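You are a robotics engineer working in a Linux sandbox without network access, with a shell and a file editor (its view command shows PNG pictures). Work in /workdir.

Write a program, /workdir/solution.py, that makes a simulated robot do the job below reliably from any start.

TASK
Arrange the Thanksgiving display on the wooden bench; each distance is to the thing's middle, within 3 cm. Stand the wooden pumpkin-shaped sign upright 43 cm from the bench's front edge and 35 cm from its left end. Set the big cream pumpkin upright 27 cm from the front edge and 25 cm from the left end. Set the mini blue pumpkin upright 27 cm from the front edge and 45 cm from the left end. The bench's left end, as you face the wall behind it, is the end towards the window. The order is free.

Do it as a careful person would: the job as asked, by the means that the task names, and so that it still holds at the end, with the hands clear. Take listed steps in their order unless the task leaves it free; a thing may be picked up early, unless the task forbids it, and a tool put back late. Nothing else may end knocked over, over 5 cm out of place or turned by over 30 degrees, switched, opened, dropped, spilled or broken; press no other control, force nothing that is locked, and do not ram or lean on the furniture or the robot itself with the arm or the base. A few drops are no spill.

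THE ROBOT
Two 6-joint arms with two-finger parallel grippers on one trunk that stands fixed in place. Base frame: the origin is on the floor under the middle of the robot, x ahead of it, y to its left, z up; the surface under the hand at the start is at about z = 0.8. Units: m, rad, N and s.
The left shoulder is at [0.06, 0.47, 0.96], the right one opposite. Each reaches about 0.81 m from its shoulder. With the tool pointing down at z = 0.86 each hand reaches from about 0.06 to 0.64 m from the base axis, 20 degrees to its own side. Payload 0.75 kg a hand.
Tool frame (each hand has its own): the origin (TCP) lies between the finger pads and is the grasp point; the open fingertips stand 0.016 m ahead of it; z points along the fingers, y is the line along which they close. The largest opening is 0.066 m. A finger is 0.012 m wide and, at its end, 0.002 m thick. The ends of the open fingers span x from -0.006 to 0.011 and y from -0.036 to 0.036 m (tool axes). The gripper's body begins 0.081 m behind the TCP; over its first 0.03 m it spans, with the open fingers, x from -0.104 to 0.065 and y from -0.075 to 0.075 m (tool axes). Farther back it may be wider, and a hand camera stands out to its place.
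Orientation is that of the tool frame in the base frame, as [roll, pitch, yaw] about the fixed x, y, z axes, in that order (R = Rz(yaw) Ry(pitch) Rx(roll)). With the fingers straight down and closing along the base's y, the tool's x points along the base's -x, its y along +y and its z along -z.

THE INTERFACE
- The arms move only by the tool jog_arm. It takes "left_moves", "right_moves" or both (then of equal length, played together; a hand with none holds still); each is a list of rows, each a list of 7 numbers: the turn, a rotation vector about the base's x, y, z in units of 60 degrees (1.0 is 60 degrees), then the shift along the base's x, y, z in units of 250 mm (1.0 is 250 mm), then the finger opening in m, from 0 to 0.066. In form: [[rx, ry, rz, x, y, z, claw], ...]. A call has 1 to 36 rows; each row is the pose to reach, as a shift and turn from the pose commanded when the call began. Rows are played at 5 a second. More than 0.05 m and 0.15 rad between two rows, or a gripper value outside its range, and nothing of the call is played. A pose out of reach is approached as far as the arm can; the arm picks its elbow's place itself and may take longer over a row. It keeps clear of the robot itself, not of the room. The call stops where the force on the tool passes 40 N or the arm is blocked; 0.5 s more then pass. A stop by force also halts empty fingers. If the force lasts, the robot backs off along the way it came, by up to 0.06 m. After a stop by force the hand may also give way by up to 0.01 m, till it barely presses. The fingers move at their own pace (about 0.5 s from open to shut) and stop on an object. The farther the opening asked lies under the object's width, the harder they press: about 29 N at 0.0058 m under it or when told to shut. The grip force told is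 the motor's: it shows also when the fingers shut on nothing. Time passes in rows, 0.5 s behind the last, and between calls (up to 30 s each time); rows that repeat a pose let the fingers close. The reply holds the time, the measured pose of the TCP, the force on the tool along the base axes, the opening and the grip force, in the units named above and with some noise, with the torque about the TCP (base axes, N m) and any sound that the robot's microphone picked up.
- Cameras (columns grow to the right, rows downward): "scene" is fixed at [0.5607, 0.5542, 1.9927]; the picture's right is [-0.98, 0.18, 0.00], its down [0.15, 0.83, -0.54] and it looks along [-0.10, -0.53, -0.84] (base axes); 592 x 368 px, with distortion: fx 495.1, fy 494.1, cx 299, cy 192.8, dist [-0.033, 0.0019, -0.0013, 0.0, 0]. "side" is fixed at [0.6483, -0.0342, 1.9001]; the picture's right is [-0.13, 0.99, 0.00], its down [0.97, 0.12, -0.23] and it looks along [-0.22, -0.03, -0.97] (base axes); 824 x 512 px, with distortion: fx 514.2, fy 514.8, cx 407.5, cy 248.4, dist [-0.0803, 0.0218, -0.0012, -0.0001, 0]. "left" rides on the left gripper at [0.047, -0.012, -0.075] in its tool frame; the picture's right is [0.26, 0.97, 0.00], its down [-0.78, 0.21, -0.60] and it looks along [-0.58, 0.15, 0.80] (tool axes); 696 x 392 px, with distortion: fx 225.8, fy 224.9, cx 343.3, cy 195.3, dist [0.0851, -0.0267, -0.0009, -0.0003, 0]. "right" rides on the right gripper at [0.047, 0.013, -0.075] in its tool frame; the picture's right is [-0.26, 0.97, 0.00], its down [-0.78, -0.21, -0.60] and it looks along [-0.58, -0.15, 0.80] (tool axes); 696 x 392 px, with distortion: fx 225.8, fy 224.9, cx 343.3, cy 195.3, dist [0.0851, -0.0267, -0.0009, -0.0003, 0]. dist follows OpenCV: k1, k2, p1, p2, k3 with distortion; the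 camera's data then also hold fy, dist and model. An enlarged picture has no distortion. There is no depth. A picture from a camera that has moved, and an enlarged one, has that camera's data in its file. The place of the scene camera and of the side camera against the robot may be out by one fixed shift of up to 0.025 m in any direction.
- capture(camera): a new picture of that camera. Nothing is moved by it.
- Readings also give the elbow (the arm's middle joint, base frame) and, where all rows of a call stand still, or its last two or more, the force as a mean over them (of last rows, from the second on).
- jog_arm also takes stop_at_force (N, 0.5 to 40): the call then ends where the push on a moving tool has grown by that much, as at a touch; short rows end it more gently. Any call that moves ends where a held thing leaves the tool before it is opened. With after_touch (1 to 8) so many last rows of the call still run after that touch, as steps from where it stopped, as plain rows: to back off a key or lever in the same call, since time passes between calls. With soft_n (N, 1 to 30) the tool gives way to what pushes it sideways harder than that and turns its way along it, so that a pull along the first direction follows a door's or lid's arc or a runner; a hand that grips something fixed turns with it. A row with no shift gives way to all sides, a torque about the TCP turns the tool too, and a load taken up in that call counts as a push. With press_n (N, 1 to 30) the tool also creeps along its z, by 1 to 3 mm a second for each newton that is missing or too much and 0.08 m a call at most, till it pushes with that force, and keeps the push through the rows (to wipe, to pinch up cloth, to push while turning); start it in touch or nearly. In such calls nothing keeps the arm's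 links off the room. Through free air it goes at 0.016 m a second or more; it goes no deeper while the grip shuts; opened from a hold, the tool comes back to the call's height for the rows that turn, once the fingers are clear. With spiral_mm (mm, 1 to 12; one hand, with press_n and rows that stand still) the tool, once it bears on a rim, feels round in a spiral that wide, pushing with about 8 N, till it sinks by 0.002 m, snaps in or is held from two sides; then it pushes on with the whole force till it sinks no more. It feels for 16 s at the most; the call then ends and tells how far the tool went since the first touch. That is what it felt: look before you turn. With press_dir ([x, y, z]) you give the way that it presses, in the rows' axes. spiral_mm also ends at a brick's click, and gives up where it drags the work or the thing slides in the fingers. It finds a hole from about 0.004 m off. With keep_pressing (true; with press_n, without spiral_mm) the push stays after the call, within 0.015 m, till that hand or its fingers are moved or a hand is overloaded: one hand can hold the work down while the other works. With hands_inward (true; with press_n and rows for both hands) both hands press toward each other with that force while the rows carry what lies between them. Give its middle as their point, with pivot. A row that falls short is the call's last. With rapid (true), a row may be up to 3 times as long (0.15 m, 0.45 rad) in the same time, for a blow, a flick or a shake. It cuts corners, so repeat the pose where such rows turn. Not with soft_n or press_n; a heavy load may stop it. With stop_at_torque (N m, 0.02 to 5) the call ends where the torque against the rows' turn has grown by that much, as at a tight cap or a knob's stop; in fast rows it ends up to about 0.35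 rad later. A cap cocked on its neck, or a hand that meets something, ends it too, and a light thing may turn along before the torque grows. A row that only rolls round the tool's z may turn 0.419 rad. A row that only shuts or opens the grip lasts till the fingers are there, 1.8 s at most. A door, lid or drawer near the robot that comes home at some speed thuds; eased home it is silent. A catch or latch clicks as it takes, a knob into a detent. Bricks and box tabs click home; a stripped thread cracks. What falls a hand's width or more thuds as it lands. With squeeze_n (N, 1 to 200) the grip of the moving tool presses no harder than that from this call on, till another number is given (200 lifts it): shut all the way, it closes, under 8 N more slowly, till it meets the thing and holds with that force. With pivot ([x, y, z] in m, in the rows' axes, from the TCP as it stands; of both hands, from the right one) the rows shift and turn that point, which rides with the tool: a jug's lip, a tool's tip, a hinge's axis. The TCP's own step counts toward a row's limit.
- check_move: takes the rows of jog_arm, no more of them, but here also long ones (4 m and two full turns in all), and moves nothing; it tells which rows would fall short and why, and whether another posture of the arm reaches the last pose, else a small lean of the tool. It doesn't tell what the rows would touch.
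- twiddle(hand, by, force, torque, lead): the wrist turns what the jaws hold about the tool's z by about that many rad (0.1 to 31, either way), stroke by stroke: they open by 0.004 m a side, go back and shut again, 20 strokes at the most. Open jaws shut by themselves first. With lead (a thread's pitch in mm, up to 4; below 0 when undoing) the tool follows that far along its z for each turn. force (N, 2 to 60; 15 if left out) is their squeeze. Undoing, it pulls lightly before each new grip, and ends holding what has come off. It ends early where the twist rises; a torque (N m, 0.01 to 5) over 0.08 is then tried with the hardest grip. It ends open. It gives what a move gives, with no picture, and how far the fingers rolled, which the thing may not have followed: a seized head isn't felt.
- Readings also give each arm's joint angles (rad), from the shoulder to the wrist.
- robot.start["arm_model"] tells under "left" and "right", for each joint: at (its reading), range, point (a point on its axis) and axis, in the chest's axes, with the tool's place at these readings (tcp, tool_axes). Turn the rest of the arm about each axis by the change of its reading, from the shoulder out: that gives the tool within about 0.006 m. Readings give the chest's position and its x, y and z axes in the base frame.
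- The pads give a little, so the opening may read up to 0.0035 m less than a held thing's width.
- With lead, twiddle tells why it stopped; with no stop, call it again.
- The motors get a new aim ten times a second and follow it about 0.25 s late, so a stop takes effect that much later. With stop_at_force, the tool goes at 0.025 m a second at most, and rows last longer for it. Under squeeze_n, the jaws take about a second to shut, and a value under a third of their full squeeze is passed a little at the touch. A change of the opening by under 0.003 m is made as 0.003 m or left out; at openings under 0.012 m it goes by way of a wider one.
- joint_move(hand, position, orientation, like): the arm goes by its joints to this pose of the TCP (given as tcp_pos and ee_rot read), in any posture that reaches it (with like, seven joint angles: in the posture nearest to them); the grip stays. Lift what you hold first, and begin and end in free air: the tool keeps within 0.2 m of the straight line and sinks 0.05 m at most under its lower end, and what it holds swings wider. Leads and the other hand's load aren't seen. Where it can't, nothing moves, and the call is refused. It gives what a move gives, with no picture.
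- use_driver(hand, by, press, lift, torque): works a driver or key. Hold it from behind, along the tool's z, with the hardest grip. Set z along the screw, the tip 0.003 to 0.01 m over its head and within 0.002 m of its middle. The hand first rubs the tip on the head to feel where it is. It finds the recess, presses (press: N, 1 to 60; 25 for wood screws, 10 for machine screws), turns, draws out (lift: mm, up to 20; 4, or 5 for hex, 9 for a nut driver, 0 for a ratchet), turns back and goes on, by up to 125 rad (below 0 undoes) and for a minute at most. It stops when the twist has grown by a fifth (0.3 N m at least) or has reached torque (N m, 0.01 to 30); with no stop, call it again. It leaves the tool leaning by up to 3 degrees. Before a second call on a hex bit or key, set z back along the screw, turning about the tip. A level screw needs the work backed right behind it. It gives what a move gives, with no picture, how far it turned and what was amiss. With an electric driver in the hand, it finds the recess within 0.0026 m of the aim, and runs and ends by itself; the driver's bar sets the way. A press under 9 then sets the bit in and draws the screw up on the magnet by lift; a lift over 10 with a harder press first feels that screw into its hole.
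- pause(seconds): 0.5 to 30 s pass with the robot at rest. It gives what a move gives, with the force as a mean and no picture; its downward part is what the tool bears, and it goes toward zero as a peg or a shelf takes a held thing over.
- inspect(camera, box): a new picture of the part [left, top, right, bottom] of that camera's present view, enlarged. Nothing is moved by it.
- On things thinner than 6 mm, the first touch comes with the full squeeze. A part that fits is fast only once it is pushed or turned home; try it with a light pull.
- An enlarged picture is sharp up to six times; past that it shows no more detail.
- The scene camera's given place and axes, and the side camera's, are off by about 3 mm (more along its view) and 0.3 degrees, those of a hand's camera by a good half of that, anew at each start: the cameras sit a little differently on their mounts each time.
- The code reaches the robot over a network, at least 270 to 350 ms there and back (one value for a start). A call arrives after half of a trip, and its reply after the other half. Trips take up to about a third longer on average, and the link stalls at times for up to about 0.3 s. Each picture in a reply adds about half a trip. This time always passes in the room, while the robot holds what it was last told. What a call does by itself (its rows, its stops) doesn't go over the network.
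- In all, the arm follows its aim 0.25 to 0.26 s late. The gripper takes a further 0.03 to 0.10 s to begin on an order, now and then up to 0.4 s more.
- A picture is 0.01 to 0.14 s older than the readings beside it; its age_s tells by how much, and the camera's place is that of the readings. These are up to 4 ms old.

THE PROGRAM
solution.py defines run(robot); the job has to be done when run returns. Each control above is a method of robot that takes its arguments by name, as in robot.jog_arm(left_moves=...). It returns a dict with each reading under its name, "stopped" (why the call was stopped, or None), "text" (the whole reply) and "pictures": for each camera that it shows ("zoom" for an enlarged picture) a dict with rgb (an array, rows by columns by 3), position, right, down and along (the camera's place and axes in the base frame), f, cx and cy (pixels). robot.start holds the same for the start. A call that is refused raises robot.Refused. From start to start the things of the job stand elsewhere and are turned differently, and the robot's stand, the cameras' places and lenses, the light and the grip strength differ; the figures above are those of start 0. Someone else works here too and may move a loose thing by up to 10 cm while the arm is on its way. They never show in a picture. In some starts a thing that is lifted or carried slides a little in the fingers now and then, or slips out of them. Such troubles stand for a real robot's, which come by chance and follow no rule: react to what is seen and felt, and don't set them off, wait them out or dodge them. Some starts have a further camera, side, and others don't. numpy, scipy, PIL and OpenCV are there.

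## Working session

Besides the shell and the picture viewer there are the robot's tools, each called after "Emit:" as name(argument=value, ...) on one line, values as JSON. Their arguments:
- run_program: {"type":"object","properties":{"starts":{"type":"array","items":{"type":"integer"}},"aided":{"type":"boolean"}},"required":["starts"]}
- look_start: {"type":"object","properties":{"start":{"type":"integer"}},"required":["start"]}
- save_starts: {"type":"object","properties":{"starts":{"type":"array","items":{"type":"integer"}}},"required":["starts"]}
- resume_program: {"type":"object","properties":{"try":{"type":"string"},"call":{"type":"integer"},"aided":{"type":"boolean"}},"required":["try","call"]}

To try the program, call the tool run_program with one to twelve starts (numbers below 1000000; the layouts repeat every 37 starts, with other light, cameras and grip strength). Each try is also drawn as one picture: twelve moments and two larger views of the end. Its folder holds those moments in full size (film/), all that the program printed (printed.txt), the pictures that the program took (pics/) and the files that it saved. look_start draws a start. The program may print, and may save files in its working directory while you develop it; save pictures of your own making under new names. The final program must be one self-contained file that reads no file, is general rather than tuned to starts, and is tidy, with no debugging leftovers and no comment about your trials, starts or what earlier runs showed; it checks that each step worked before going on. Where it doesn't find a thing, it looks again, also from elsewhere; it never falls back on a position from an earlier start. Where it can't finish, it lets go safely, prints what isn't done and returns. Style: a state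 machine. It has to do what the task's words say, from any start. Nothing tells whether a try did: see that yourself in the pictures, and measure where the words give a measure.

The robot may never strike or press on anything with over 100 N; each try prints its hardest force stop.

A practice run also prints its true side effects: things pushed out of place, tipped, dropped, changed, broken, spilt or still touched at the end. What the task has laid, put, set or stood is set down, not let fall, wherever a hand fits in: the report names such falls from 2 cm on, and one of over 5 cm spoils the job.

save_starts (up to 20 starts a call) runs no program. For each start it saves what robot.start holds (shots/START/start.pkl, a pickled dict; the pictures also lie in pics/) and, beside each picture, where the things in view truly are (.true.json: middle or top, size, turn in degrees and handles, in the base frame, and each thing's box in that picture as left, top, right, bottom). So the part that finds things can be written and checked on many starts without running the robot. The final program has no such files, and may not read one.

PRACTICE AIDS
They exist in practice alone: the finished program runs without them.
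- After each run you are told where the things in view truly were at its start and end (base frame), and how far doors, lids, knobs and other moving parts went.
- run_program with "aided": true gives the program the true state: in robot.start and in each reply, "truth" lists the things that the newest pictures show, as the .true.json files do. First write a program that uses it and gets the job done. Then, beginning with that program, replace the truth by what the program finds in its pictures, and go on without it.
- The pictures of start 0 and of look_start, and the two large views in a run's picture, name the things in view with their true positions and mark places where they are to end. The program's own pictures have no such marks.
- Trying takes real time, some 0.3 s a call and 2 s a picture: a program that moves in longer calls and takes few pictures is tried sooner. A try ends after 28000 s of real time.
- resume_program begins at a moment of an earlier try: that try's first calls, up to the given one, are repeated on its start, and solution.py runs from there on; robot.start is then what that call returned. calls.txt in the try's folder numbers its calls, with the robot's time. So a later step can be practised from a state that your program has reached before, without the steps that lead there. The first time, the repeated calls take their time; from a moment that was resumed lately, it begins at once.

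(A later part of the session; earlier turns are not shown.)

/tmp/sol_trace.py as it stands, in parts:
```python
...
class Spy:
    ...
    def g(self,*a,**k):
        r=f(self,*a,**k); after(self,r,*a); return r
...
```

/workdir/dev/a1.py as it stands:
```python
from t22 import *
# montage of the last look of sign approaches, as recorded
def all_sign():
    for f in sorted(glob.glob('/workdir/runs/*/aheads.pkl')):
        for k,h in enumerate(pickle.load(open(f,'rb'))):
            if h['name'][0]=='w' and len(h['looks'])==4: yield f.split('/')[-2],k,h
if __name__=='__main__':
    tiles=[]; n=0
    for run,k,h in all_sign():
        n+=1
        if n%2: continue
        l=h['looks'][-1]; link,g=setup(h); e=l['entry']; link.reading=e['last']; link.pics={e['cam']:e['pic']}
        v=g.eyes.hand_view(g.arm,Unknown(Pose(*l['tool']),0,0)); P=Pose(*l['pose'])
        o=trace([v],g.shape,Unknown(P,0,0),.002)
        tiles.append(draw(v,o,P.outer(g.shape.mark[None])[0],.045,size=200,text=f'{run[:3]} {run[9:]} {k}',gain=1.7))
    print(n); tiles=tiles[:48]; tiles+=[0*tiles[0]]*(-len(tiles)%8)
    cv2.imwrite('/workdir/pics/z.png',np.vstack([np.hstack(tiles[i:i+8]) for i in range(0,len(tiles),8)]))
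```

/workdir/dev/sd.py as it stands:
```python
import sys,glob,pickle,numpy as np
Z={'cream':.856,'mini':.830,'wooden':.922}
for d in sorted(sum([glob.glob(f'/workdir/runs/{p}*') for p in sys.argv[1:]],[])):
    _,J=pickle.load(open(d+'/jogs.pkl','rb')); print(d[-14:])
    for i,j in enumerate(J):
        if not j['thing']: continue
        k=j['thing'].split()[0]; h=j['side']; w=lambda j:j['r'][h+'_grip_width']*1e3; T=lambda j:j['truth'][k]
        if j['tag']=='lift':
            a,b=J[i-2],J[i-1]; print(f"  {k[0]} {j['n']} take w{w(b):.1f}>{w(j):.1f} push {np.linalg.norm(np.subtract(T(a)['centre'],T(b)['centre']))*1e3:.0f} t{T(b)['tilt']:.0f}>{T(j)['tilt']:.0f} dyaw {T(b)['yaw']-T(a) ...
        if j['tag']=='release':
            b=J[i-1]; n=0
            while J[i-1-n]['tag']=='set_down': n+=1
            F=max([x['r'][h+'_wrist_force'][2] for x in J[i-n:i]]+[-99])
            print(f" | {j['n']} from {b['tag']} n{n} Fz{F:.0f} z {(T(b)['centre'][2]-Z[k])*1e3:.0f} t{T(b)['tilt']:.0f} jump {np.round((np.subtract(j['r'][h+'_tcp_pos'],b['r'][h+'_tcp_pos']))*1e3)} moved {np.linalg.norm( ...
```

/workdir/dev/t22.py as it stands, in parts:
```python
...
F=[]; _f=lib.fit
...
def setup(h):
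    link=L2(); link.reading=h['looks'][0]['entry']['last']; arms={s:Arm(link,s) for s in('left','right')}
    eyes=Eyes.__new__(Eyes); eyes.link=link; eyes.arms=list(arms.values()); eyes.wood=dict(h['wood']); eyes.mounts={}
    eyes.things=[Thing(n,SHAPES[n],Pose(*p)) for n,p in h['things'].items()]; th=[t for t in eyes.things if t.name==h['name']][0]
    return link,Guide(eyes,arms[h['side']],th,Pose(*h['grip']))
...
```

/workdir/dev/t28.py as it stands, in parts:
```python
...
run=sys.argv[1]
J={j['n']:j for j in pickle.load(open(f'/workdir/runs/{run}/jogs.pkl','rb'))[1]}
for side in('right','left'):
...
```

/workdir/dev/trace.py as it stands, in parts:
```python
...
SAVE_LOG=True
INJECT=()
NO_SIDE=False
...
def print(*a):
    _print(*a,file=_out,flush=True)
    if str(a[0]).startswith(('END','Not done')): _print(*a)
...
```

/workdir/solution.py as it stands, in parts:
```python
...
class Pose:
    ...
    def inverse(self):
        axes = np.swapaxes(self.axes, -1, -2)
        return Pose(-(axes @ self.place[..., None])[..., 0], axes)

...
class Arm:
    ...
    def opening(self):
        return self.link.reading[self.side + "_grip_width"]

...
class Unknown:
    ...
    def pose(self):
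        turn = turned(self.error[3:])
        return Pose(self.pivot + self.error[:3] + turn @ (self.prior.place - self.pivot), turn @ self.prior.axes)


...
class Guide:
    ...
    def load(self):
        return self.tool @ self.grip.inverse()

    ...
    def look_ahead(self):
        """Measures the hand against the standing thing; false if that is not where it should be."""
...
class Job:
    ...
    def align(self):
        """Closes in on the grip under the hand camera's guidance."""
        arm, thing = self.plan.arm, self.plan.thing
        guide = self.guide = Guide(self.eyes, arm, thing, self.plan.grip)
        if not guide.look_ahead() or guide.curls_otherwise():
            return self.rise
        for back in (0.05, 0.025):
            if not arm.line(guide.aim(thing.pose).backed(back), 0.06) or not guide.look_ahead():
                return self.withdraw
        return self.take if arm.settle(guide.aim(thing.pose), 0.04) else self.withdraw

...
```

```bash
cd /workdir; python3 dev/sd.py 043_ 045_ 2>&1 | grep -v "^  [cm]"; sed -n '/def unload/,/def grip/p' keep/src_v3/c_arm.py; sed -n '/def set_down/,/def get_clear/p' keep/src_v3/f_job.py
```

```text
/043_start6000
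/043_start6008
/043_start6022
/043_start6023
/043_start6026
/043_start6030
/043_start7048
/043_start7060
/043_start7102
/045_start8012
  w 89 take w21.8>21.8 push 1 t2>2 dyaw 0 | 144 from set_down n4 Fz-2 z 1 t1 jump [1. 1. 2.] moved 4 t1
  w 168 take w23.7>21.8 push 3 t1>5 dyaw -3 | 227 from set_down n4 Fz0 z 1 t1 jump [-1. -1.  0.] moved 4 t1
/045_start8027
  w 229 take w22.0>22.0 push 1 t1>3 dyaw 2 | 454 from set_down n6 Fz-4 z 3 t0 jump [1. 1. 7.] moved 4 t1
  w 478 take w23.0>22.3 push 1 t1>4 dyaw -1 | 534 from set_down n2 Fz-3 z 1 t1 jump [2. 1. 2.] moved 3 t1
  w 562 take w19.4>19.4 push 2 t1>1 dyaw 0 | 652 from set_down n10 Fz8 z 7 t2 jump [ 0. -2.  6.] moved 3 t1
    def unload(self, short):
        """Hands the load over to the bench, which has kept the hand this far above its aim."""
        rise = short - (self.sag - self.SAG) * self.reach(self.tool) ** 2
        self.load, self.sag = 0.0, self.SAG
        return self.jog(np.array([[0, 0, 0, 0, 0, share * rise / 0.25, self.claw] for share in (0.3, 0.7, 1)]))

    def grip(self, claw, seconds=0.8):
    def set_down(self):
        """Lowers the load until the hand falls short of its aim, which shows that the bench bears it."""
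        arm = self.plan.arm
        tool, short = arm.tool, 0.0
        most = 0.1 * arm.reach(tool) ** 2  # the arm gives this much when it presses with some 15 N
        for _ in range(12):
            if not self.holding():
                return self.get_clear
            if short > most or short > 0.005 and self.touches_down():
                break
            height = arm.tool.place[2] - 0.006
            if arm.line(tool.shifted((height - tool.place[2]) * UP), 0.02):
                short += arm.tool.place[2] - height
            else:
                short = 0.0
        arm.unload(short)
        return self.release

    def get_clear(self):
```

```bash
cd /workdir; grep -h "PLAN wooden" runs/049_*/log.txt runs/045_*/log.txt; for r in "18 160 203" "35 156 182" "35 200 216" "3120 192 212"; do set -- $r; echo == $1; awk -v a=$2 -v b=$3 '$1+0>=a && $1+0<=b {p=1} $1+0>b {p=0} p' runs/049_start$1/log.txt | cut -c1-150 | sed 's/stopped in row.*reading/STOP/'; done
```

```text
PLAN wooden sign right final=False pitch 26 az 44>74 rel 44 D 0.544 to [0.56 0.  ] yaw 30
PLAN wooden sign left final=True pitch 20 az -34>-29 rel -63 D 0.554 to [0.626 0.03 ] yaw 34
PLAN wooden sign left final=True pitch 20 az -30>-35 rel -63 D 0.548 to [0.627 0.031] yaw 28
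PLAN wooden sign right final=True pitch 32 az 20>40 rel 21 D 0.560 to [ 0.621 -0.036] yaw 20
PLAN wooden sign right final=False pitch 38 az 23>38 rel 23 D 0.527 to [0.505 0.   ] yaw 15
PLAN wooden sign left final=True pitch 20 az -27>-27 rel -41 D 0.559 to [0.632 0.027] yaw 14
PLAN wooden sign right final=False pitch 38 az 8>8 rel 8 D 0.500 to [ 0.45 -0.05] yaw 1
PLAN wooden sign left final=True pitch 20 az -41>-26 rel -41 D 0.551 to [0.628 0.035] yaw 15
PLAN wooden sign right final=False pitch 26 az 44>74 rel 44 D 0.569 to [0.56 0.05] yaw 30
PLAN wooden sign left final=True pitch 26 az -25>-40 rel -55 D 0.556 to [0.63  0.035] yaw 15
PLAN wooden sign left final=True pitch 20 az -21>-31 rel -52 D 0.548 to [0.629 0.035] yaw 21
PLAN wooden sign right final=False pitch 26 az 32>62 rel 32 D 0.562 to [0.56 0.05] yaw 30
PLAN wooden sign left final=True pitch 20 az -12>-27 rel -41 D 0.552 to [0.626 0.032] yaw 14
PLAN wooden sign right final=False pitch 38 az 9>9 rel 8 D 0.487 to [ 0.395 -0.1  ] yaw 1
PLAN wooden sign left final=True pitch 20 az -40>-30 rel -41 D 0.558 to [0.634 0.026] yaw 11
PLAN wooden sign right final=False pitch 26 az 32>62 rel 32 D 0.563 to [0.56 0.05] yaw 30
PLAN wooden sign left final=True pitch 26 az -26>-41 rel -55 D 0.557 to [0.631 0.034] yaw 14
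PLAN wooden sign right final=False pitch 38 az 8>23 rel 7 D 0.487 to [ 0.45 -0.05] yaw 16
PLAN wooden sign left final=True pitch 26 az -37>-37 rel -54 D 0.564 to [0.633 0.025] yaw 17
PLAN wooden sign right final=False pitch 26 az 31>6 rel 31 D 0.561 to [0.45 0.  ] yaw -25
PLAN wooden sign left final=True pitch 26 az -76>-41 rel -54 D 0.556 to [0.632 0.034] yaw 13
PLAN wooden sign left final=True pitch 26 az -75>-50 rel -65 D 0.555 to [0.632 0.034] yaw 15
== 18
160 268s align L [0.511 0.008 1.039] w56.1 F6 Fz0   
     ahead True 0.58 E [1 2 0] [-0.7  0.6 -0. ] est-true [ 1 -4  0] yaw 0 z -0/0 tilt 0/1 off [-0.1 -0.6 49. ]
162 271s align L [ 0.53  -0.001  1.028] w56.1 F7 Fz-1   
     ahead True 0.64 E [0 2 0] [-0.9  0.5  0.1] est-true [ 1 -4  0] yaw 0 z -0/0 tilt 0/1 off [-2.8  1.8 25.1]
164 274s align L [ 0.553 -0.011  1.026] w56.1 F3 Fz0   
165 277s align L [ 0.553 -0.011  1.025] w55.8 F4 Fz-0   
     ahead True 0.67 E [0 2 0] [-0.8  0.2  0.1] est-true [ 1 -4  0] yaw 1 z -0/0 tilt 0/1 off [ 1.4 -0.1  0.9]
167 280s take L [ 0.551 -0.013  1.026] w20.5 F9 Fz-0    [wooden [ 0.564 -0.012  0.922] y28 t1]
168 283s lift L [ 0.553 -0.009  1.034] w19.1 F10 Fz-6    [wooden [ 0.561 -0.015  0.93 ] y28 t5]
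     load 0.57 0.55 E [ 1  2 -1] [-2.4 -0.2  1. ] est-true [ 1 -3 -1] yaw 1 z 6/7 tilt 4/5 grip [ -9  -1 227] slid 4 
172 287s carry L [ 0.55  -0.013  1.042] w19.1 F10 Fz-5    [wooden [ 0.563 -0.015  0.938] y28 t2]
     load 0.57 0.51 E [ 2  3 -1] [-2.3 -0.2  0.5] est-true [ 1 -3 -1] yaw 1 z 15/16 tilt 1/2 grip [ -8  -1 227] slid 3 
176 292s carry L [ 0.567 -0.004  1.04 ] w18.5 F8 Fz-6    [wooden [ 0.577 -0.007  0.934] y32 t4]
     load 0.45 0.60 E [ 1  3 -2] [-3.3  0.1  1.9] est-true [ 1 -3 -3] yaw 1 z 10/13 tilt 3/4 grip [ -8  -2 228] slid 5 
180 296s carry L [ 0.559 -0.012  1.035] w18.5 F11 Fz-10    [wooden [ 0.569 -0.013  0.929] y30 t3]
     load 0.40 0.59 E [ 0  3 -1] [-4.2  0.8  2.8] est-true [ 0 -4 -3] yaw 1 z 5/8 tilt 2/3 grip [ -9  -2 228] slid 5 
184 300s carry L [ 0.563 -0.009  1.038] w18.5 F19 Fz-10    [wooden [ 0.574 -0.009  0.933] y31 t3]
     load 0.37 0.61 E [-3  2  0] [-5.2  1.7  3.1] est-true [ 1 -4 -5] yaw 0 z 6/11 tilt 1/3 grip [-11  -1 232] slid 9 
188 304s carry L [ 0.561 -0.012  1.046] w18.5 F28 Fz-9    [wooden [ 0.573 -0.01   0.94 ] y30 t2]
     load 0.33 0.55 E [-1  1  1] [-5.3  1.4  3.7] est-true [ 0 -4 -3] yaw 0 z 15/18 tilt 0/2 grip [-10  -3 231] slid 8 
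192 308s carry L [0.576 0.002 1.052] w18.5 F10 Fz-10    [wooden [0.587 0.003 0.946] y32 t2]
     load 0.37 0.53 E [-2  1 -1] [-8.   3.5  2.6] est-true [ 1 -2 -1] yaw 1 z 24/25 tilt 2/2 grip [ -7  -2 227] slid 4 
196 312s carry L [0.583 0.003 1.049] w18.5 F7 Fz-6    [wooden [0.593 0.001 0.943] y31 t4]
     load 0.33 0.56 E [-3  2  1] [-6.5  3.5  4.2] est-true [ 0 -4 -5] yaw 0 z 16/21 tilt 4/4 grip [-13  -2 234] slid 12 INSECURE
     find 0.55 E [-2  3  2] [-5.7  2.8  4.4] est-true [ 0 -3 -4] yaw 1 z 18/22 tilt 4/4 lean [-3.9 -1.1] grip [-14  -1 232]
203 320s level L [ 0.57  -0.009  1.039] w18.5 F12 Fz-9    [wooden [ 0.584 -0.006  0.933] y32 t1]
     find 0.61 E [-1  3  1] [-5.4  2.   4.1] est-true [ 0 -3 -3] yaw 0 z 10/12 tilt 2/1 lean [-1.7  0.6] grip [-15  -2 231]
== 35
157 249s align L [0.522 0.07  1.038] w56.2 F14 Fz-6   
     ahead True 0.55 E [-12 -18   7] [-0.5 -2.2 -4.2] est-true [2 2 0] yaw 1 z -0/0 tilt 0/1 off [-3.2 -0.6 50. ]
159 252s align L [0.545 0.063 1.03 ] w56.2 F3 Fz-1   
     ahead True 0.61 E [-11 -18   6] [-0.2 -2.7 -4.1] est-true [2 2 0] yaw 1 z -0/0 tilt 0/1 off [ 2.  -0.1 24.8]
161 255s align L [0.566 0.06  1.017] w56.2 F1 Fz-1   
     ahead True 0.65 E [-11 -18   6] [-0.7 -3.4 -4.1] est-true [2 2 0] yaw 1 z -0/0 tilt 0/1 off [ 0.4 -0.2 -0.3]
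163 260s take L [0.566 0.059 1.018] w21.1 F6 Fz0    [wooden [0.562 0.035 0.922] y27 t1]
164 262s lift L [0.566 0.059 1.027] w19.0 F17 Fz-5    [wooden [0.555 0.032 0.93 ] y28 t5]
     load 0.51 0.46 E [-12 -17   7] [-0.6 -3.5 -4.3] est-true [ 2  1 -1] yaw 1 z 7/8 tilt 4/5 grip [ -6  -4 226] slid 5 
168 266s carry L [0.565 0.047 1.036] w17.8 F9 Fz-8    [wooden [0.55  0.023 0.932] y31 t7]
     find 0.52 E [-11 -17   7] [ 0.3 -3.6 -4. ] est-true [3 3 2] yaw 1 z 12/10 tilt 6/7 lean [-6.  -0.5] grip [ -8 -12 231]
172 272s level L [0.544 0.032 1.028] w17.8 F11 Fz-8    [wooden [0.537 0.015 0.923] y30 t1]
     find 0.51 E [-11 -19   6] [ 0.4 -3.3 -4. ] est-true [2 2 1] yaw -0 z 2/1 tilt 0/1 lean [-0.3  0.2] grip [ -7 -13 231]
176 276s set_down L [0.545 0.031 1.029] w17.8 F5 Fz-0   
177 278s set_down L [0.545 0.031 1.029] w17.8 F9 Fz1    [wooden [0.536 0.013 0.924] y31 t2]
     load 0.49 0.45 E [-10 -20   5] [ 0.5 -2.6 -3.5] est-true [3 2 0] yaw 0 z 2/2 tilt 1/2 grip [ -7 -14 232] slid 1 
181 281s set_down L [0.544 0.03  1.028] w17.8 F9 Fz-2   
182 284s release L [0.545 0.031 1.029] w56.3 F4 Fz-1    [wooden [0.534 0.011 0.922] y31 t1]
== 35
200 323s align L [0.492 0.05  1.037] w56.3 F3 Fz-2   
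     ahead True 0.62 E [-14 -20   4] [-0.2 -1.6 -4.2] est-true [2 1 0] yaw 0 z -0/0 tilt 0/1 off [-1.6 -1.9 51.1]
202 326s align L [0.515 0.043 1.028] w56.3 F5 Fz-1   
     ahead True 0.68 E [-14 -20   4] [-0.6 -2.2 -4. ] est-true [2 1 0] yaw 0 z -0/0 tilt 0/1 off [-0.3  0.4 25.6]
204 329s align L [0.539 0.041 1.019] w56.3 F1 Fz-1   
     ahead True 0.69 E [-14 -20   4] [-0.6 -2.3 -4.1] est-true [2 1 0] yaw 0 z -0/0 tilt 0/1 off [-0.1 -0.7  0.1]
206 333s take L [0.539 0.04  1.019] w20.2 F7 Fz0    [wooden [0.532 0.015 0.923] y29 t1]
207 336s lift L [0.538 0.041 1.028] w20.0 F10 Fz-7    [wooden [0.529 0.014 0.933] y28 t2]
     load 0.59 0.48 E [-14 -19   4] [ 0.  -2.2 -4.3] est-true [ 4  2 -2] yaw 2 z 9/11 tilt 2/2 grip [ -7  -1 223] slid 3 
211 339s carry L [0.537 0.037 1.031] w19.8 F15 Fz-11    [wooden [0.529 0.01  0.936] y29 t2]
     load 0.58 0.45 E [-13 -19   4] [ 1.  -2.  -4.7] est-true [ 3  2 -1] yaw 1 z 13/14 tilt 1/2 grip [ -6  -4 222] slid 5 
215 343s carry L [0.558 0.039 1.033] w19.8 F7 Fz-7    [wooden [0.55  0.013 0.937] y28 t1]
     load 0.54 0.43 E [-14 -20   5] [ 1.5 -0.7 -4.8] est-true [ 4  2 -1] yaw 2 z 14/15 tilt 2/1 grip [ -9  -3 223] slid 5 
== 3120
193 321s align L [ 0.434 -0.006  1.042] w55.9 F3 Fz-1   
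     ahead True 0.66 E [19 21 -6] [-3.9  6.   2.6] est-true [ 5 -6  0] yaw -1 z 0/0 tilt 0/1 off [-2.1 -2.6 52.1]
195 325s align L [ 0.456 -0.018  1.036] w55.9 F2 Fz0   
     ahead True 0.73 E [21 19 -7] [-4.7  5.6  3.7] est-true [ 5 -6  0] yaw -1 z 0/0 tilt 0/1 off [ 1.1  0.2 23.7]
197 328s align L [ 0.477 -0.027  1.029] w55.9 F10 Fz-3   
     ahead True 0.74 E [21 18 -7] [-4.9  5.1  4. ] est-true [ 5 -6  0] yaw -1 z 0/0 tilt 0/1 off [-0.   1.2 -0.5]
199 332s take L [ 0.477 -0.027  1.03 ] w20.3 F4 Fz0    [wooden [ 0.501 -0.012  0.922] y12 t1]
200 335s lift L [ 0.477 -0.027  1.039] w19.4 F8 Fz-8    [wooden [ 0.495 -0.015  0.93 ] y11 t3]
     load 0.58 0.50 E [20 17 -4] [-4.1  5.5  4.3] est-true [ 6 -5  3] yaw 1 z 11/8 tilt 2/3 grip [ -6  -1 224] slid 2 
204 339s carry L [ 0.479 -0.025  1.041] w19.4 F9 Fz-8    [wooden [ 0.5   -0.011  0.931] y14 t1]
     load 0.59 0.52 E [19 16 -5] [-3.5  5.2  4.3] est-true [ 6 -6  2] yaw 0 z 12/9 tilt 1/1 grip [ -6  -2 225] slid 3 
208 343s carry L [ 0.502 -0.018  1.044] w19.2 F7 Fz-6    [wooden [ 0.524 -0.005  0.934] y14 t1]
     load 0.58 0.50 E [19 15 -4] [-3.   5.1  4.5] est-true [ 5 -6  3] yaw 1 z 15/12 tilt 0/1 grip [ -6  -3 225] slid 4 
212 348s carry L [ 0.523 -0.014  1.043] w19.2 F11 Fz-5    [wooden [ 0.544 -0.001  0.934] y13 t2]
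     load 0.57 0.48 E [18 17 -5] [-3.3  5.7  4.2] est-true [ 6 -7  3] yaw 1 z 15/12 tilt 0/2 grip [ -7  -1 223] slid 2 
```

```bash
cd /workdir/dev; sed -n '/def stem_grips/,/def body_distance/p' ../keep/src_v3/b_shapes.py | tail -14; grep -n "stem = " ../keep/src_v3/b_shapes.py; ulimit -v 3000000; export OPENBLAS_NUM_THREADS=1 OMP_NUM_THREADS=1
(timeout 280 python3 aheads.py 049_start1 049_start3 045_ > /tmp/a.txt 2>&1 & timeout 280 python3 aheads.py 049_start6 049_start8 > /tmp/b.txt 2>&1; wait); cat /tmp/a.txt /tmp/b.txt | tail -20
```

```text
    def body_distance(self, points):
    def stem_grips(self):
        """The fingers close square to the leaning stem, so that they do not tip the sign."""
        side, skew, pitch = grid([0, 180], np.arange(-65, 66, 10), np.arange(20, 81, 6)).T
        foot, tip = self.stem[:, :3]
        level = Pose.pointing(foot + 0.6 * (tip - foot), side + skew, pitch)
        z = level.axes[..., 2]
        y = unit(np.cross(tip - foot, z))
        roll = np.arccos(np.clip((y * level.axes[..., 1]).sum(-1), -1, 1))
        tools = Pose(level.place, np.stack([np.cross(y, z), y, z], -1))
        costs = ((pitch - 40) / 25) ** 2 + (roll / 0.4) ** 4
        return Grips(tools[roll < 0.5], costs[roll < 0.5], 0.056, 0.0155, (0.0165, 0.032))

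    def body_distance(self, points):
24:        self.stem = np.array(stem)
32:        self.by_stem = self.curled = 2 * (ring + lobe) > OPEN
80:    stem = np.array([(0.0, 0.0, 0.198, 0.0122), (-0.016, 0.0, 0.239, 0.0122)])
/workdir/runs/049_start18 full 326 [('c', 4), ('w', 4), ('w', 4), ('w', 4), ('m', 4)]
/workdir/runs/049_start19 full 204 [('c', 2), ('c', 4), ('w', 4), ('m', 4)]
/workdir/runs/049_start3120 full 312 [('c', 2), ('c', 4), ('w', 4), ('w', 4), ('m', 4)]
/workdir/runs/049_start3128 full 295 [('c', 4), ('w', 4), ('w', 4), ('m', 4)]
/workdir/runs/049_start35 full 303 [('c', 4), ('w', 4), ('w', 4), ('w', 4), ('m', 4)]
/workdir/runs/049_start6029 full 333 [('c', 4), ('w', 4), ('w', 4), ('m', 4)]
/workdir/runs/049_start8012 full 308 [('c', 4), ('w', 4), ('w', 4), ('m', 4)]
/workdir/runs/049_start8027 full 431 [('c', 4), ('c', 4), ('c', 2), ('c', 4), ('w', 4), ('w', 4), ('m', 4)]
```

```bash
cd /workdir/dev; cat > g1.py <<'EOF'
from a1 import *
part=int(sys.argv[1]); out=[]; JJ={}
for n,(run,k,h) in enumerate(all_sign()):
    if n%2!=part: continue
    if run not in JJ: JJ={run:pickle.load(open(f'/workdir/runs/{run}/jogs.pkl','rb'))[1]}
    J=JJ[run]; link,g=setup(h)
    for l in h['looks']:
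        e=l['entry']; link.reading=e['last']; link.pics={e['cam']:e['pic']}; F.clear(); ok=g.look_ahead()
    if not ok: continue
    i=[i for i,j in enumerate(J) if j['n']>e['n'] and j['tag'] in('lift','release','withdraw')][0]
    if J[i]['tag']!='lift': continue
    link.reading=J[i-2]['r']; G=g.thing.pose.inverse()@g.tool; s=h['side']; w=lambda j:j['r'][s+'_grip_width']*1e3; T=lambda j:j['truth']['wooden']
    m=i
    while J[m+1]['tag']=='carry': m+=1
    inj='INJECT=()' not in open(f'/workdir/runs/{run}/solution.py').read()
    out.append(dict(run=run,k=k,side=s,place=G.place,axes=G.axes,w=[w(j) for j in J[i-1:m+1]],tilt=[T(j)['tilt'] for j in J[i-1:m+1]],next=J[m+1]['tag'],inj=inj,
        shift=np.subtract(T(J[i])['centre'],T(J[i-2])['centre']),yaw=T(J[i])['yaw']))
pickle.dump(out,open(f'/tmp/g{part}.pkl','wb'))
EOF
ulimit -v 2500000; export OPENBLAS_NUM_THREADS=1 OMP_NUM_THREADS=1
timeout 250 python3 g1.py 0 & timeout 250 python3 g1.py 1; wait
cat > g2.py <<'EOF'
import pickle,numpy as np
np.set_printoptions(precision=1,suppress=True,linewidth=220)
O=sum([pickle.load(open(f'/tmp/g{p}.pkl','rb')) for p in (0,1)],[])
knee=np.array([-.0025,0,.2185]); ax=np.array([-.025,0,.0395]); ax/=np.linalg.norm(ax)
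R=[]
for o in O:
    x,y,z=o['axes'].T; rel=np.degrees(np.arctan2(z[1],z[0])); pitch=np.degrees(np.arcsin(-z[2]))
    k=(knee-o['place'])@o['axes']*1e3
    lean=np.degrees(np.arcsin(y@ax))
    R.append((rel,f"{o['run'][:3]} {o['run'][9:]:>5} {o['side'][0]} rel {rel:4.0f} p {pitch:2.0f} skewaxis {lean:4.0f} knee x{k[0]:5.1f} y{k[1]:5.1f} z{k[2]:5.1f} | w {o['w'][0]:.1f} {o['w'][1]:.1f} {o['w'][min(3,len(o['w'])-1)]:.1f} {o['w'][-1]:.1f} t {o['tilt'][1]:.0f} max {max(o['tilt']):.0f} n{len(o['w'])} {o['next']} {'INJ' if o['inj'] else ''}"))
for r,s in sorted(R):
    if r<-15 or r>100: print(s)
print(len(R))
EOF
python3 g2.py
```

```text
Traceback (most recent call last):
  File "/workdir/dev/g1.py", line 5, in <module>
    if run not in JJ: JJ={run:pickle.load(open(f'/workdir/runs/{run}/jogs.pkl','rb'))[1]}
                                          ~~~~^^^^^^^^^^^^^^^^^^^^^^^^^^^^^^^^^^^^^^
FileNotFoundError: [Errno 2] No such file or directory: '/workdir/runs/044_start8012/jogs.pkl'
Traceback (most recent call last):
  File "/workdir/dev/g1.py", line 5, in <module>
    if run not in JJ: JJ={run:pickle.load(open(f'/workdir/runs/{run}/jogs.pkl','rb'))[1]}
                                          ~~~~^^^^^^^^^^^^^^^^^^^^^^^^^^^^^^^^^^^^^^
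FileNotFoundError: [Errno 2] No such file or directory: '/workdir/runs/044_start8012/jogs.pkl'
Traceback (most recent call last):
  File "/workdir/dev/g2.py", line 3, in <module>
    O=sum([pickle.load(open(f'/tmp/g{p}.pkl','rb')) for p in (0,1)],[])
                       ~~~~^^^^^^^^^^^^^^^^^^^^^^^
FileNotFoundError: [Errno 2] No such file or directory: '/tmp/g0.pkl'
```

```bash
cd /workdir/dev; sed -i 's/    if n%2!=part: continue/    if n%2!=part or run.startswith("044"): continue/' g1.py; ulimit -v 2500000; export OPENBLAS_NUM_THREADS=1 OMP_NUM_THREADS=1
timeout 250 python3 g1.py 0 & timeout 250 python3 g1.py 1; wait; sed -i 's/if r<-15 or r>100: print(s)/print(s)/' g2.py; python3 g2.py
```

```text
049    18 l rel  -55 p 20 skewaxis   -8 knee x  5.4 y  1.1 z  4.1 | w 20.5 19.1 18.5 18.5 t 5 max 5 n9 level 
049    18 l rel  -55 p 20 skewaxis   -8 knee x  6.3 y  1.9 z  2.2 | w 20.5 19.5 19.5 19.5 t 4 max 4 n7 set_down 
045  8027 l rel  -55 p 27 skewaxis   -8 knee x  6.1 y  0.2 z -2.4 | w 19.4 19.4 19.1 19.1 t 1 max 2 n15 set_down 
022  3022 l rel  -50 p 23 skewaxis  -11 knee x  1.1 y -0.3 z 14.7 | w 23.5 22.4 22.4 22.3 t 5 max 5 n8 set_down INJ
024  3106 l rel  -48 p 21 skewaxis  -10 knee x  1.8 y  1.2 z 13.9 | w 23.9 22.7 22.1 22.1 t 4 max 4 n7 level INJ
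045  8012 l rel  -47 p 26 skewaxis  -11 knee x  1.5 y  1.7 z 10.7 | w 23.7 21.8 21.8 21.8 t 5 max 5 n14 set_down 
022  3013 l rel  -47 p 27 skewaxis  -11 knee x  3.0 y -0.6 z 11.4 | w 22.7 22.1 22.1 22.1 t 5 max 5 n7 set_down INJ
045  8027 l rel  -47 p 28 skewaxis  -10 knee x  2.9 y  4.0 z 10.4 | w 23.0 22.3 22.3 21.6 t 4 max 4 n11 level 
023  3013 l rel  -47 p 27 skewaxis  -11 knee x  1.4 y  1.0 z 10.9 | w 23.0 22.1 22.1 22.1 t 5 max 5 n7 set_down INJ
022  3013 l rel  -47 p 21 skewaxis  -10 knee x  1.4 y  1.6 z  8.6 | w 22.7 22.4 22.4 22.4 t 4 max 4 n5 set_down INJ
029  3126 l rel  -46 p 21 skewaxis  -10 knee x  2.0 y  1.8 z  8.0 | w 22.4 22.4 22.4 22.4 t 3 max 3 n9 set_down 
029  3128 l rel  -46 p 26 skewaxis  -10 knee x  2.8 y  0.5 z  9.4 | w 23.7 22.1 22.1 22.1 t 5 max 5 n11 set_down 
028  3113 r rel  -46 p 25 skewaxis  -10 knee x  2.5 y -0.2 z  5.6 | w 22.0 22.0 21.6 21.6 t 2 max 4 n22 set_down 
049  8027 l rel  -45 p 25 skewaxis   -7 knee x  3.2 y  0.7 z  5.7 | w 20.5 20.5 20.5 20.5 t 1 max 1 n8 set_down 
049    35 l rel  -45 p 20 skewaxis   -7 knee x  3.5 y  0.5 z  3.8 | w 20.2 20.0 19.8 19.5 t 2 max 2 n10 set_down 
049    35 l rel  -45 p 25 skewaxis   -7 knee x  3.7 y  0.9 z  3.6 | w 21.1 19.0 17.8 17.8 t 5 max 7 n3 level 
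029  3128 l rel  -44 p 26 skewaxis  -10 knee x  7.1 y  2.2 z  2.6 | w 22.3 21.2 20.9 19.1 t 5 max 5 n6 level 
029  3125 l rel  -37 p 28 skewaxis   -8 knee x  2.4 y  2.5 z 10.6 | w 23.0 22.5 22.5 22.5 t 2 max 2 n12 set_down 
032  4010 l rel  -37 p 28 skewaxis   -8 knee x  2.4 y  1.3 z 11.2 | w 22.9 22.3 22.3 22.3 t 4 max 4 n9 set_down 
028  3119 l rel  -37 p 21 skewaxis   -8 knee x  3.6 y  0.4 z 11.4 | w 22.1 21.8 21.8 21.8 t 2 max 2 n12 set_down 
032  4013 l rel  -37 p 22 skewaxis   -7 knee x  2.4 y  2.7 z 10.9 | w 22.4 22.1 22.1 22.1 t 2 max 2 n12 set_down 
032  4031 l rel  -37 p 20 skewaxis   -7 knee x  1.6 y  0.6 z 11.4 | w 22.6 22.3 22.3 22.3 t 4 max 4 n7 set_down 
022  3010 l rel  -36 p 22 skewaxis   -8 knee x  1.8 y  2.7 z 12.2 | w 22.2 0.0 0.0 0.0 t 2 max 2 n2 set_down INJ
029  3129 l rel  -36 p 20 skewaxis   -8 knee x  3.5 y  1.1 z 10.9 | w 22.8 22.3 15.2 15.2 t 3 max 6 n4 get_clear 
029  3131 l rel  -36 p 21 skewaxis   -8 knee x  3.7 y  2.3 z  9.1 | w 22.3 22.1 22.1 22.1 t 2 max 2 n14 set_down 
023  3010 l rel  -36 p 22 skewaxis   -8 knee x  4.8 y  2.9 z 11.3 | w 22.2 21.8 21.8 21.8 t 3 max 3 n9 set_down INJ
029  3130 l rel  -36 p 27 skewaxis   -8 knee x  2.0 y  0.7 z  9.5 | w 22.8 22.2 22.2 21.8 t 3 max 3 n12 set_down 
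028  3116 l rel  -36 p 21 skewaxis   -7 knee x  4.5 y  2.2 z  7.3 | w 22.4 21.8 21.8 21.8 t 3 max 3 n15 set_down 
028  3121 l rel  -36 p 21 skewaxis   -8 knee x  1.3 y  4.1 z 10.9 | w 22.0 21.7 21.7 21.7 t 2 max 2 n17 set_down 
028  3118 l rel  -36 p 28 skewaxis   -9 knee x  3.0 y  2.4 z  9.2 | w 23.7 22.5 22.5 22.5 t 3 max 3 n13 set_down 
028  3114 l rel  -36 p 27 skewaxis   -8 knee x  6.4 y  1.4 z  9.1 | w 23.0 22.0 22.0 22.0 t 6 max 6 n16 set_down 
029  3134 r rel  -36 p 22 skewaxis   -8 knee x  4.8 y  0.6 z  7.2 | w 22.0 22.0 22.0 22.0 t 2 max 2 n22 set_down 
022  3010 l rel  -36 p 21 skewaxis   -8 knee x  3.1 y  1.7 z 11.3 | w 22.2 21.8 21.8 21.8 t 2 max 3 n8 set_down INJ
028  3120 l rel  -36 p 28 skewaxis   -9 knee x  5.2 y  0.9 z  9.0 | w 23.0 21.9 21.9 21.9 t 3 max 3 n10 set_down 
024  3102 l rel  -36 p 21 skewaxis   -8 knee x  2.4 y  2.3 z  9.4 | w 22.8 22.3 22.3 22.3 t 2 max 2 n8 set_down INJ
029  3129 l rel  -36 p 20 skewaxis   -8 knee x  5.5 y  2.0 z  7.2 | w 22.1 22.1 22.1 22.1 t 2 max 2 n6 set_down 
028  3112 r rel  -36 p 26 skewaxis   -9 knee x  3.6 y  1.2 z  5.0 | w 22.2 21.7 21.7 21.7 t 2 max 2 n25 set_down 
024  3105 l rel  -36 p 27 skewaxis   -8 knee x  3.1 y  1.4 z 11.7 | w 22.7 22.4 22.2 22.2 t 4 max 4 n10 set_down INJ
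022  3019 l rel  -36 p 18 skewaxis   -8 knee x  2.5 y  0.8 z 11.7 | w 21.9 21.8 21.8 21.8 t 2 max 2 n7 set_down INJ
023  3007 l rel  -36 p 22 skewaxis   -8 knee x  5.6 y  3.2 z  9.1 | w 22.1 21.8 21.6 21.6 t 4 max 4 n9 set_down INJ
029  3129 l rel  -36 p 22 skewaxis   -8 knee x  5.7 y  3.2 z  8.0 | w 22.3 22.3 22.1 21.9 t 3 max 3 n16 set_down 
024  3104 l rel  -36 p 21 skewaxis   -7 knee x  4.4 y  1.8 z  9.5 | w 22.4 21.7 21.7 21.7 t 5 max 5 n7 set_down INJ
022  3013 l rel  -35 p 21 skewaxis   -7 knee x  3.6 y -0.6 z  7.6 | w 21.8 21.8 21.8 21.8 t 1 max 1 n4 set_down INJ
028  3120 l rel  -35 p 19 skewaxis   -8 knee x  3.6 y -0.6 z  4.6 | w 20.0 19.2 15.1 15.1 t 2 max 2 n3 get_clear 
028  3120 l rel  -35 p 20 skewaxis   -9 knee x  2.3 y  3.4 z  8.6 | w 22.7 21.9 21.9 18.9 t 2 max 6 n9 level 
024  3108 l rel  -35 p 21 skewaxis   -8 knee x  3.5 y  1.6 z  9.0 | w 22.0 22.0 22.0 22.0 t 2 max 2 n7 set_down INJ
023  3019 l rel  -35 p 20 skewaxis   -7 knee x  2.0 y  2.4 z 10.1 | w 21.3 21.1 18.5 18.4 t 2 max 4 n8 set_down INJ
024  3101 l rel  -35 p 21 skewaxis   -7 knee x  5.2 y  0.5 z  5.2 | w 19.6 19.4 19.4 19.4 t 2 max 2 n5 set_down INJ
049  3120 l rel  -35 p 20 skewaxis   -6 knee x  3.2 y  2.1 z  3.4 | w 20.3 19.4 19.2 19.2 t 3 max 3 n10 set_down 
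049  3128 l rel  -35 p 20 skewaxis   -6 knee x  3.0 y  1.4 z  3.0 | w 21.9 21.6 21.6 21.9 t 1 max 2 n14 set_down 
049  8012 l rel  -35 p 20 skewaxis   -6 knee x  1.7 y  1.4 z  2.5 | w 19.5 19.5 19.5 19.2 t 1 max 2 n17 set_down 
049  6029 l rel  -35 p 20 skewaxis   -6 knee x  5.9 y  0.9 z  2.7 | w 20.0 19.2 19.2 19.2 t 2 max 4 n19 set_down 
024  3107 l rel  -34 p 27 skewaxis   -7 knee x  2.0 y  1.3 z  8.6 | w 22.6 22.3 22.3 22.6 t 1 max 1 n6 set_down INJ
024  3110 l rel  -34 p 21 skewaxis   -6 knee x  2.3 y  3.2 z  6.6 | w 22.4 22.2 22.2 22.2 t 1 max 2 n10 set_down INJ
029  3128 l rel  -33 p 20 skewaxis   -7 knee x  7.2 y -1.1 z -2.5 | w 19.6 18.4 18.4 18.4 t 3 max 4 n5 level 
029  3128 l rel  -33 p 20 skewaxis   -7 knee x  8.4 y  0.9 z -4.0 | w 20.0 18.4 18.4 18.2 t 3 max 3 n6 level 
028  3113 r rel  -26 p 33 skewaxis   -7 knee x  3.5 y  0.6 z  7.4 | w 22.0 22.0 22.0 21.6 t 0 max 5 n9 level 
028  3122 l rel  -26 p 28 skewaxis   -7 knee x  5.3 y  3.0 z  8.0 | w 22.1 21.8 21.8 21.8 t 1 max 1 n10 set_down 
029  3132 l rel  -26 p 34 skewaxis   -7 knee x  4.0 y  1.5 z  8.5 | w 22.7 22.3 22.3 22.3 t 3 max 3 n15 set_down 
028  3123 r rel  -26 p 34 skewaxis   -6 knee x  1.4 y  1.9 z  7.9 | w 22.3 22.3 22.3 22.3 t 1 max 2 n24 set_down 
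029  3135 r rel  -26 p 32 skewaxis   -6 knee x  3.6 y  0.5 z  9.1 | w 22.1 22.0 22.0 22.0 t 1 max 2 n24 set_down 
028  3115 r rel  -25 p 33 skewaxis   -7 knee x  4.2 y -1.2 z  9.3 | w 22.3 22.1 22.1 22.1 t 1 max 2 n25 set_down 
024  3111 r rel  -25 p 26 skewaxis   -4 knee x  3.2 y  0.9 z  8.3 | w 21.8 21.8 21.8 21.6 t 1 max 2 n13 set_down INJ
024  3109 l rel  -25 p 32 skewaxis   -5 knee x  3.3 y  2.3 z  7.8 | w 22.2 22.1 22.1 22.1 t 1 max 2 n6 set_down INJ
022  3004 r rel  -22 p 31 skewaxis   -4 knee x  2.7 y  1.3 z  8.8 | w 21.7 21.7 21.7 21.7 t 1 max 2 n10 set_down INJ
024  3103 l rel  -22 p 31 skewaxis   -4 knee x  1.2 y  1.2 z  7.9 | w 22.4 22.1 22.1 22.1 t 1 max 1 n6 set_down INJ
023  3004 r rel  -21 p 32 skewaxis   -3 knee x  1.7 y -0.6 z  8.8 | w 22.0 22.0 22.0 22.0 t 1 max 2 n10 set_down INJ
022  3001 r rel  -21 p 31 skewaxis   -3 knee x  3.9 y  2.0 z  9.2 | w 22.2 22.2 22.2 22.2 t 1 max 2 n12 set_down INJ
023  3010 r rel   -4 p 45 skewaxis   -1 knee x  1.2 y  1.8 z  4.7 | w 21.8 21.8 21.8 21.8 t 1 max 2 n7 set_down INJ
024  3105 r rel   -0 p 44 skewaxis    2 knee x  5.8 y -0.4 z  3.7 | w 22.1 21.8 21.8 21.8 t 3 max 3 n8 set_down INJ
049  8012 r rel    5 p 39 skewaxis    1 knee x -0.3 y -0.2 z  7.0 | w 21.8 21.8 21.8 21.8 t 2 max 2 n12 set_down 
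049  3128 r rel    5 p 38 skewaxis    1 knee x -0.8 y  0.4 z  4.3 | w 22.1 21.6 21.6 21.6 t 1 max 2 n12 set_down 
024  3102 r rel    6 p 39 skewaxis    2 knee x  2.1 y  0.0 z  3.7 | w 21.7 21.7 21.7 21.7 t 0 max 1 n6 set_down INJ
028  3116 r rel    6 p 43 skewaxis    2 knee x  2.7 y  0.3 z  4.2 | w 21.8 21.6 21.6 21.6 t 0 max 2 n12 set_down 
029  3131 r rel    6 p 38 skewaxis    2 knee x  3.1 y  0.7 z  6.8 | w 21.8 17.5 17.5 17.5 t 1 max 1 n2 set_down 
028  3121 r rel    6 p 46 skewaxis    2 knee x  4.8 y  0.1 z  2.5 | w 21.7 21.7 21.7 21.7 t 1 max 2 n17 set_down 
022  3010 r rel    6 p 44 skewaxis    2 knee x  2.0 y -0.7 z  3.4 | w 21.8 21.8 21.8 21.8 t 1 max 3 n9 set_down INJ
029  3129 r rel    6 p 37 skewaxis    3 knee x  4.5 y -0.4 z  6.2 | w 21.6 15.4 15.4 15.4 t 1 max 1 n2 get_clear 
045  8012 r rel    7 p 40 skewaxis    3 knee x  4.1 y  1.7 z  1.4 | w 21.8 21.8 21.8 21.8 t 2 max 2 n13 set_down 
029  3128 r rel    7 p 38 skewaxis    4 knee x  4.4 y  1.2 z  2.5 | w 21.6 21.6 21.6 21.6 t 2 max 2 n12 set_down 
022  3013 r rel    8 p 46 skewaxis    4 knee x  4.4 y  0.6 z  2.4 | w 21.8 21.8 21.8 21.8 t 2 max 2 n5 set_down INJ
023  3013 r rel    8 p 45 skewaxis    4 knee x  2.6 y  1.7 z  4.5 | w 21.8 21.8 21.8 21.8 t 2 max 2 n6 set_down INJ
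024  3104 r rel   12 p 37 skewaxis    2 knee x  2.8 y -2.5 z  5.8 | w 22.0 22.0 22.0 22.0 t 1 max 1 n7 set_down INJ
029  3130 r rel   13 p 38 skewaxis    2 knee x  4.2 y -0.4 z  5.0 | w 21.7 21.6 21.6 21.6 t 1 max 1 n9 set_down 
023  3019 r rel   13 p 37 skewaxis    3 knee x  1.3 y -0.2 z  6.4 | w 21.9 21.8 21.8 21.8 t 0 max 1 n7 set_down INJ
024  3105 r rel   13 p 44 skewaxis    3 knee x  4.6 y -1.0 z  3.2 | w 22.1 0.0 0.0 0.0 t 4 max 4 n2 set_down INJ
023  3007 r rel   14 p 37 skewaxis    3 knee x  4.4 y -0.2 z  5.2 | w 21.8 21.6 21.6 21.6 t 1 max 1 n5 set_down INJ
022  3016 r rel   14 p 31 skewaxis    2 knee x  3.8 y -0.9 z  5.8 | w 21.7 21.5 21.5 21.5 t 1 max 1 n6 set_down INJ
023  3016 r rel   14 p 37 skewaxis    3 knee x  3.1 y  0.3 z  6.8 | w 21.7 21.7 21.7 21.7 t 1 max 1 n6 set_down INJ
029  3131 r rel   14 p 43 skewaxis    3 knee x  2.8 y  0.5 z  5.9 | w 22.0 22.0 22.0 22.0 t 1 max 1 n12 set_down 
024  3108 r rel   14 p 37 skewaxis    4 knee x  4.0 y  0.1 z  5.7 | w 22.0 21.7 21.7 21.7 t 1 max 2 n8 set_down INJ
028  3119 r rel   14 p 38 skewaxis    3 knee x  2.9 y -0.8 z  6.4 | w 21.8 21.8 21.8 21.8 t 1 max 1 n21 set_down 
029  3127 r rel   15 p 32 skewaxis    3 knee x  3.0 y  0.3 z  5.2 | w 22.1 21.8 21.8 21.8 t 2 max 4 n20 set_down 
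029  3129 r rel   15 p 45 skewaxis    4 knee x  3.0 y -1.8 z  4.6 | w 22.1 22.1 22.1 22.1 t 1 max 2 n16 set_down 
028  3118 r rel   15 p 38 skewaxis    4 knee x  4.2 y -0.6 z  4.9 | w 21.9 21.9 21.9 21.9 t 1 max 1 n10 set_down 
029  3126 r rel   15 p 33 skewaxis    3 knee x  5.1 y -0.6 z  5.3 | w 21.8 21.8 21.8 21.8 t 1 max 3 n12 set_down 
032  4015 r rel   15 p 31 skewaxis    3 knee x  5.6 y -1.7 z  5.7 | w 21.8 21.8 21.8 21.8 t 0 max 4 n11 set_down 
028  3114 r rel   15 p 38 skewaxis    4 knee x  4.0 y -0.7 z  3.6 | w 21.6 21.6 21.6 21.6 t 0 max 2 n14 set_down 
028  3117 r rel   15 p 32 skewaxis    4 knee x  2.7 y -0.3 z  6.9 | w 21.8 21.8 21.8 21.8 t 2 max 2 n11 set_down 
029  3133 r rel   15 p 32 skewaxis    4 knee x  3.8 y  1.7 z  5.6 | w 21.8 21.8 21.8 21.8 t 1 max 1 n9 set_down 
049  3120 r rel   16 p 37 skewaxis    4 knee x -0.1 y  0.0 z  6.9 | w 21.9 21.9 21.9 21.9 t 0 max 2 n16 set_down 
049    19 r rel   16 p 31 skewaxis    4 knee x  2.6 y -0.5 z  6.6 | w 22.0 22.0 22.0 22.0 t 1 max 2 n9 set_down 
028  3120 r rel   17 p 39 skewaxis    5 knee x  2.8 y -0.0 z  5.2 | w 21.9 21.9 21.9 21.9 t 1 max 3 n16 set_down 
022  3022 r rel   18 p 25 skewaxis    2 knee x  2.8 y -2.1 z  5.6 | w 21.8 21.8 21.8 21.8 t 1 max 4 n8 set_down INJ
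024  3103 r rel   19 p 32 skewaxis    1 knee x  4.5 y -3.4 z  5.8 | w 22.7 22.1 22.1 22.1 t 1 max 1 n6 set_down INJ
024  3106 r rel   19 p 25 skewaxis    2 knee x  4.4 y -1.5 z  5.3 | w 21.8 21.8 21.8 21.7 t 1 max 2 n18 set_down INJ
022  3019 r rel   20 p 40 skewaxis    3 knee x  3.1 y -1.4 z  5.3 | w 22.3 22.3 22.3 22.3 t 1 max 1 n7 set_down INJ
024  3107 r rel   21 p 39 skewaxis    3 knee x  3.8 y -1.7 z  8.4 | w 22.3 22.3 22.3 22.0 t 1 max 4 n8 set_down INJ
024  3109 r rel   21 p 33 skewaxis    3 knee x  3.8 y -2.6 z  5.5 | w 22.3 22.0 22.0 21.8 t 1 max 2 n8 set_down INJ
032  4031 r rel   22 p 25 skewaxis    3 knee x  2.8 y -2.5 z  5.5 | w 22.0 22.0 22.0 22.0 t 2 max 2 n14 set_down 
029  3125 r rel   24 p 34 skewaxis    4 knee x  3.2 y -1.7 z  6.7 | w 22.3 22.1 22.1 15.4 t 1 max 3 n6 get_clear 
049  8027 r rel   25 p 26 skewaxis    4 knee x  1.6 y  0.4 z  3.7 | w 20.2 19.4 19.4 19.1 t 2 max 2 n30 set_down 
049  6029 r rel   25 p 26 skewaxis    5 knee x  1.8 y -1.0 z  4.5 | w 21.8 21.8 21.8 21.8 t 2 max 2 n13 set_down 
029  3132 r rel   25 p 38 skewaxis    6 knee x  1.8 y -1.6 z  5.7 | w 22.3 22.3 22.3 22.3 t 3 max 3 n9 set_down 
029  3125 r rel   25 p 39 skewaxis    6 knee x  3.0 y -2.3 z  4.8 | w 22.3 22.3 15.4 15.4 t 2 max 4 n3 get_clear 
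028  3122 r rel   26 p 27 skewaxis    5 knee x  5.4 y  0.1 z  4.9 | w 21.8 21.8 21.8 21.8 t 2 max 2 n6 set_down 
032  4013 r rel   26 p 31 skewaxis    6 knee x  2.4 y -2.6 z  7.3 | w 22.1 22.1 22.1 22.1 t 2 max 2 n9 set_down 
029  3133 r rel   27 p 32 skewaxis    7 knee x  2.9 y -1.3 z  7.7 | w 22.2 15.2 15.2 15.2 t 3 max 3 n2 get_clear 
032  4010 r rel   27 p 33 skewaxis    7 knee x  2.7 y -1.0 z  5.1 | w 22.0 22.0 22.0 22.0 t 2 max 2 n12 set_down 
045  8027 r rel   28 p 25 skewaxis    6 knee x  5.3 y -2.6 z  6.1 | w 22.0 22.0 21.6 21.6 t 3 max 3 n52 set_down 
024  3101 r rel   35 p 33 skewaxis    7 knee x  4.3 y -2.0 z  7.5 | w 21.8 21.6 21.6 21.6 t 1 max 1 n7 set_down INJ
049    35 r rel   35 p 25 skewaxis    6 knee x  2.9 y -0.1 z  2.7 | w 20.5 19.5 19.5 19.4 t 2 max 2 n13 set_down 
049    18 r rel   36 p 26 skewaxis    6 knee x  4.1 y -0.4 z  5.4 | w 22.1 22.1 22.1 22.1 t 2 max 2 n13 set_down 
024  3110 r rel   47 p 27 skewaxis    9 knee x  3.8 y -0.1 z 11.4 | w 22.7 22.7 22.7 22.7 t 3 max 3 n9 set_down INJ
029  3126 r rel   48 p 28 skewaxis   10 knee x  3.3 y -1.3 z 11.2 | w 23.4 22.7 22.7 18.9 t 5 max 5 n5 level 
029  3133 r rel   49 p 21 skewaxis    6 knee x  3.5 y -0.8 z  5.3 | w 22.2 20.7 15.9 15.9 t 4 max 4 n4 get_clear 
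126
```

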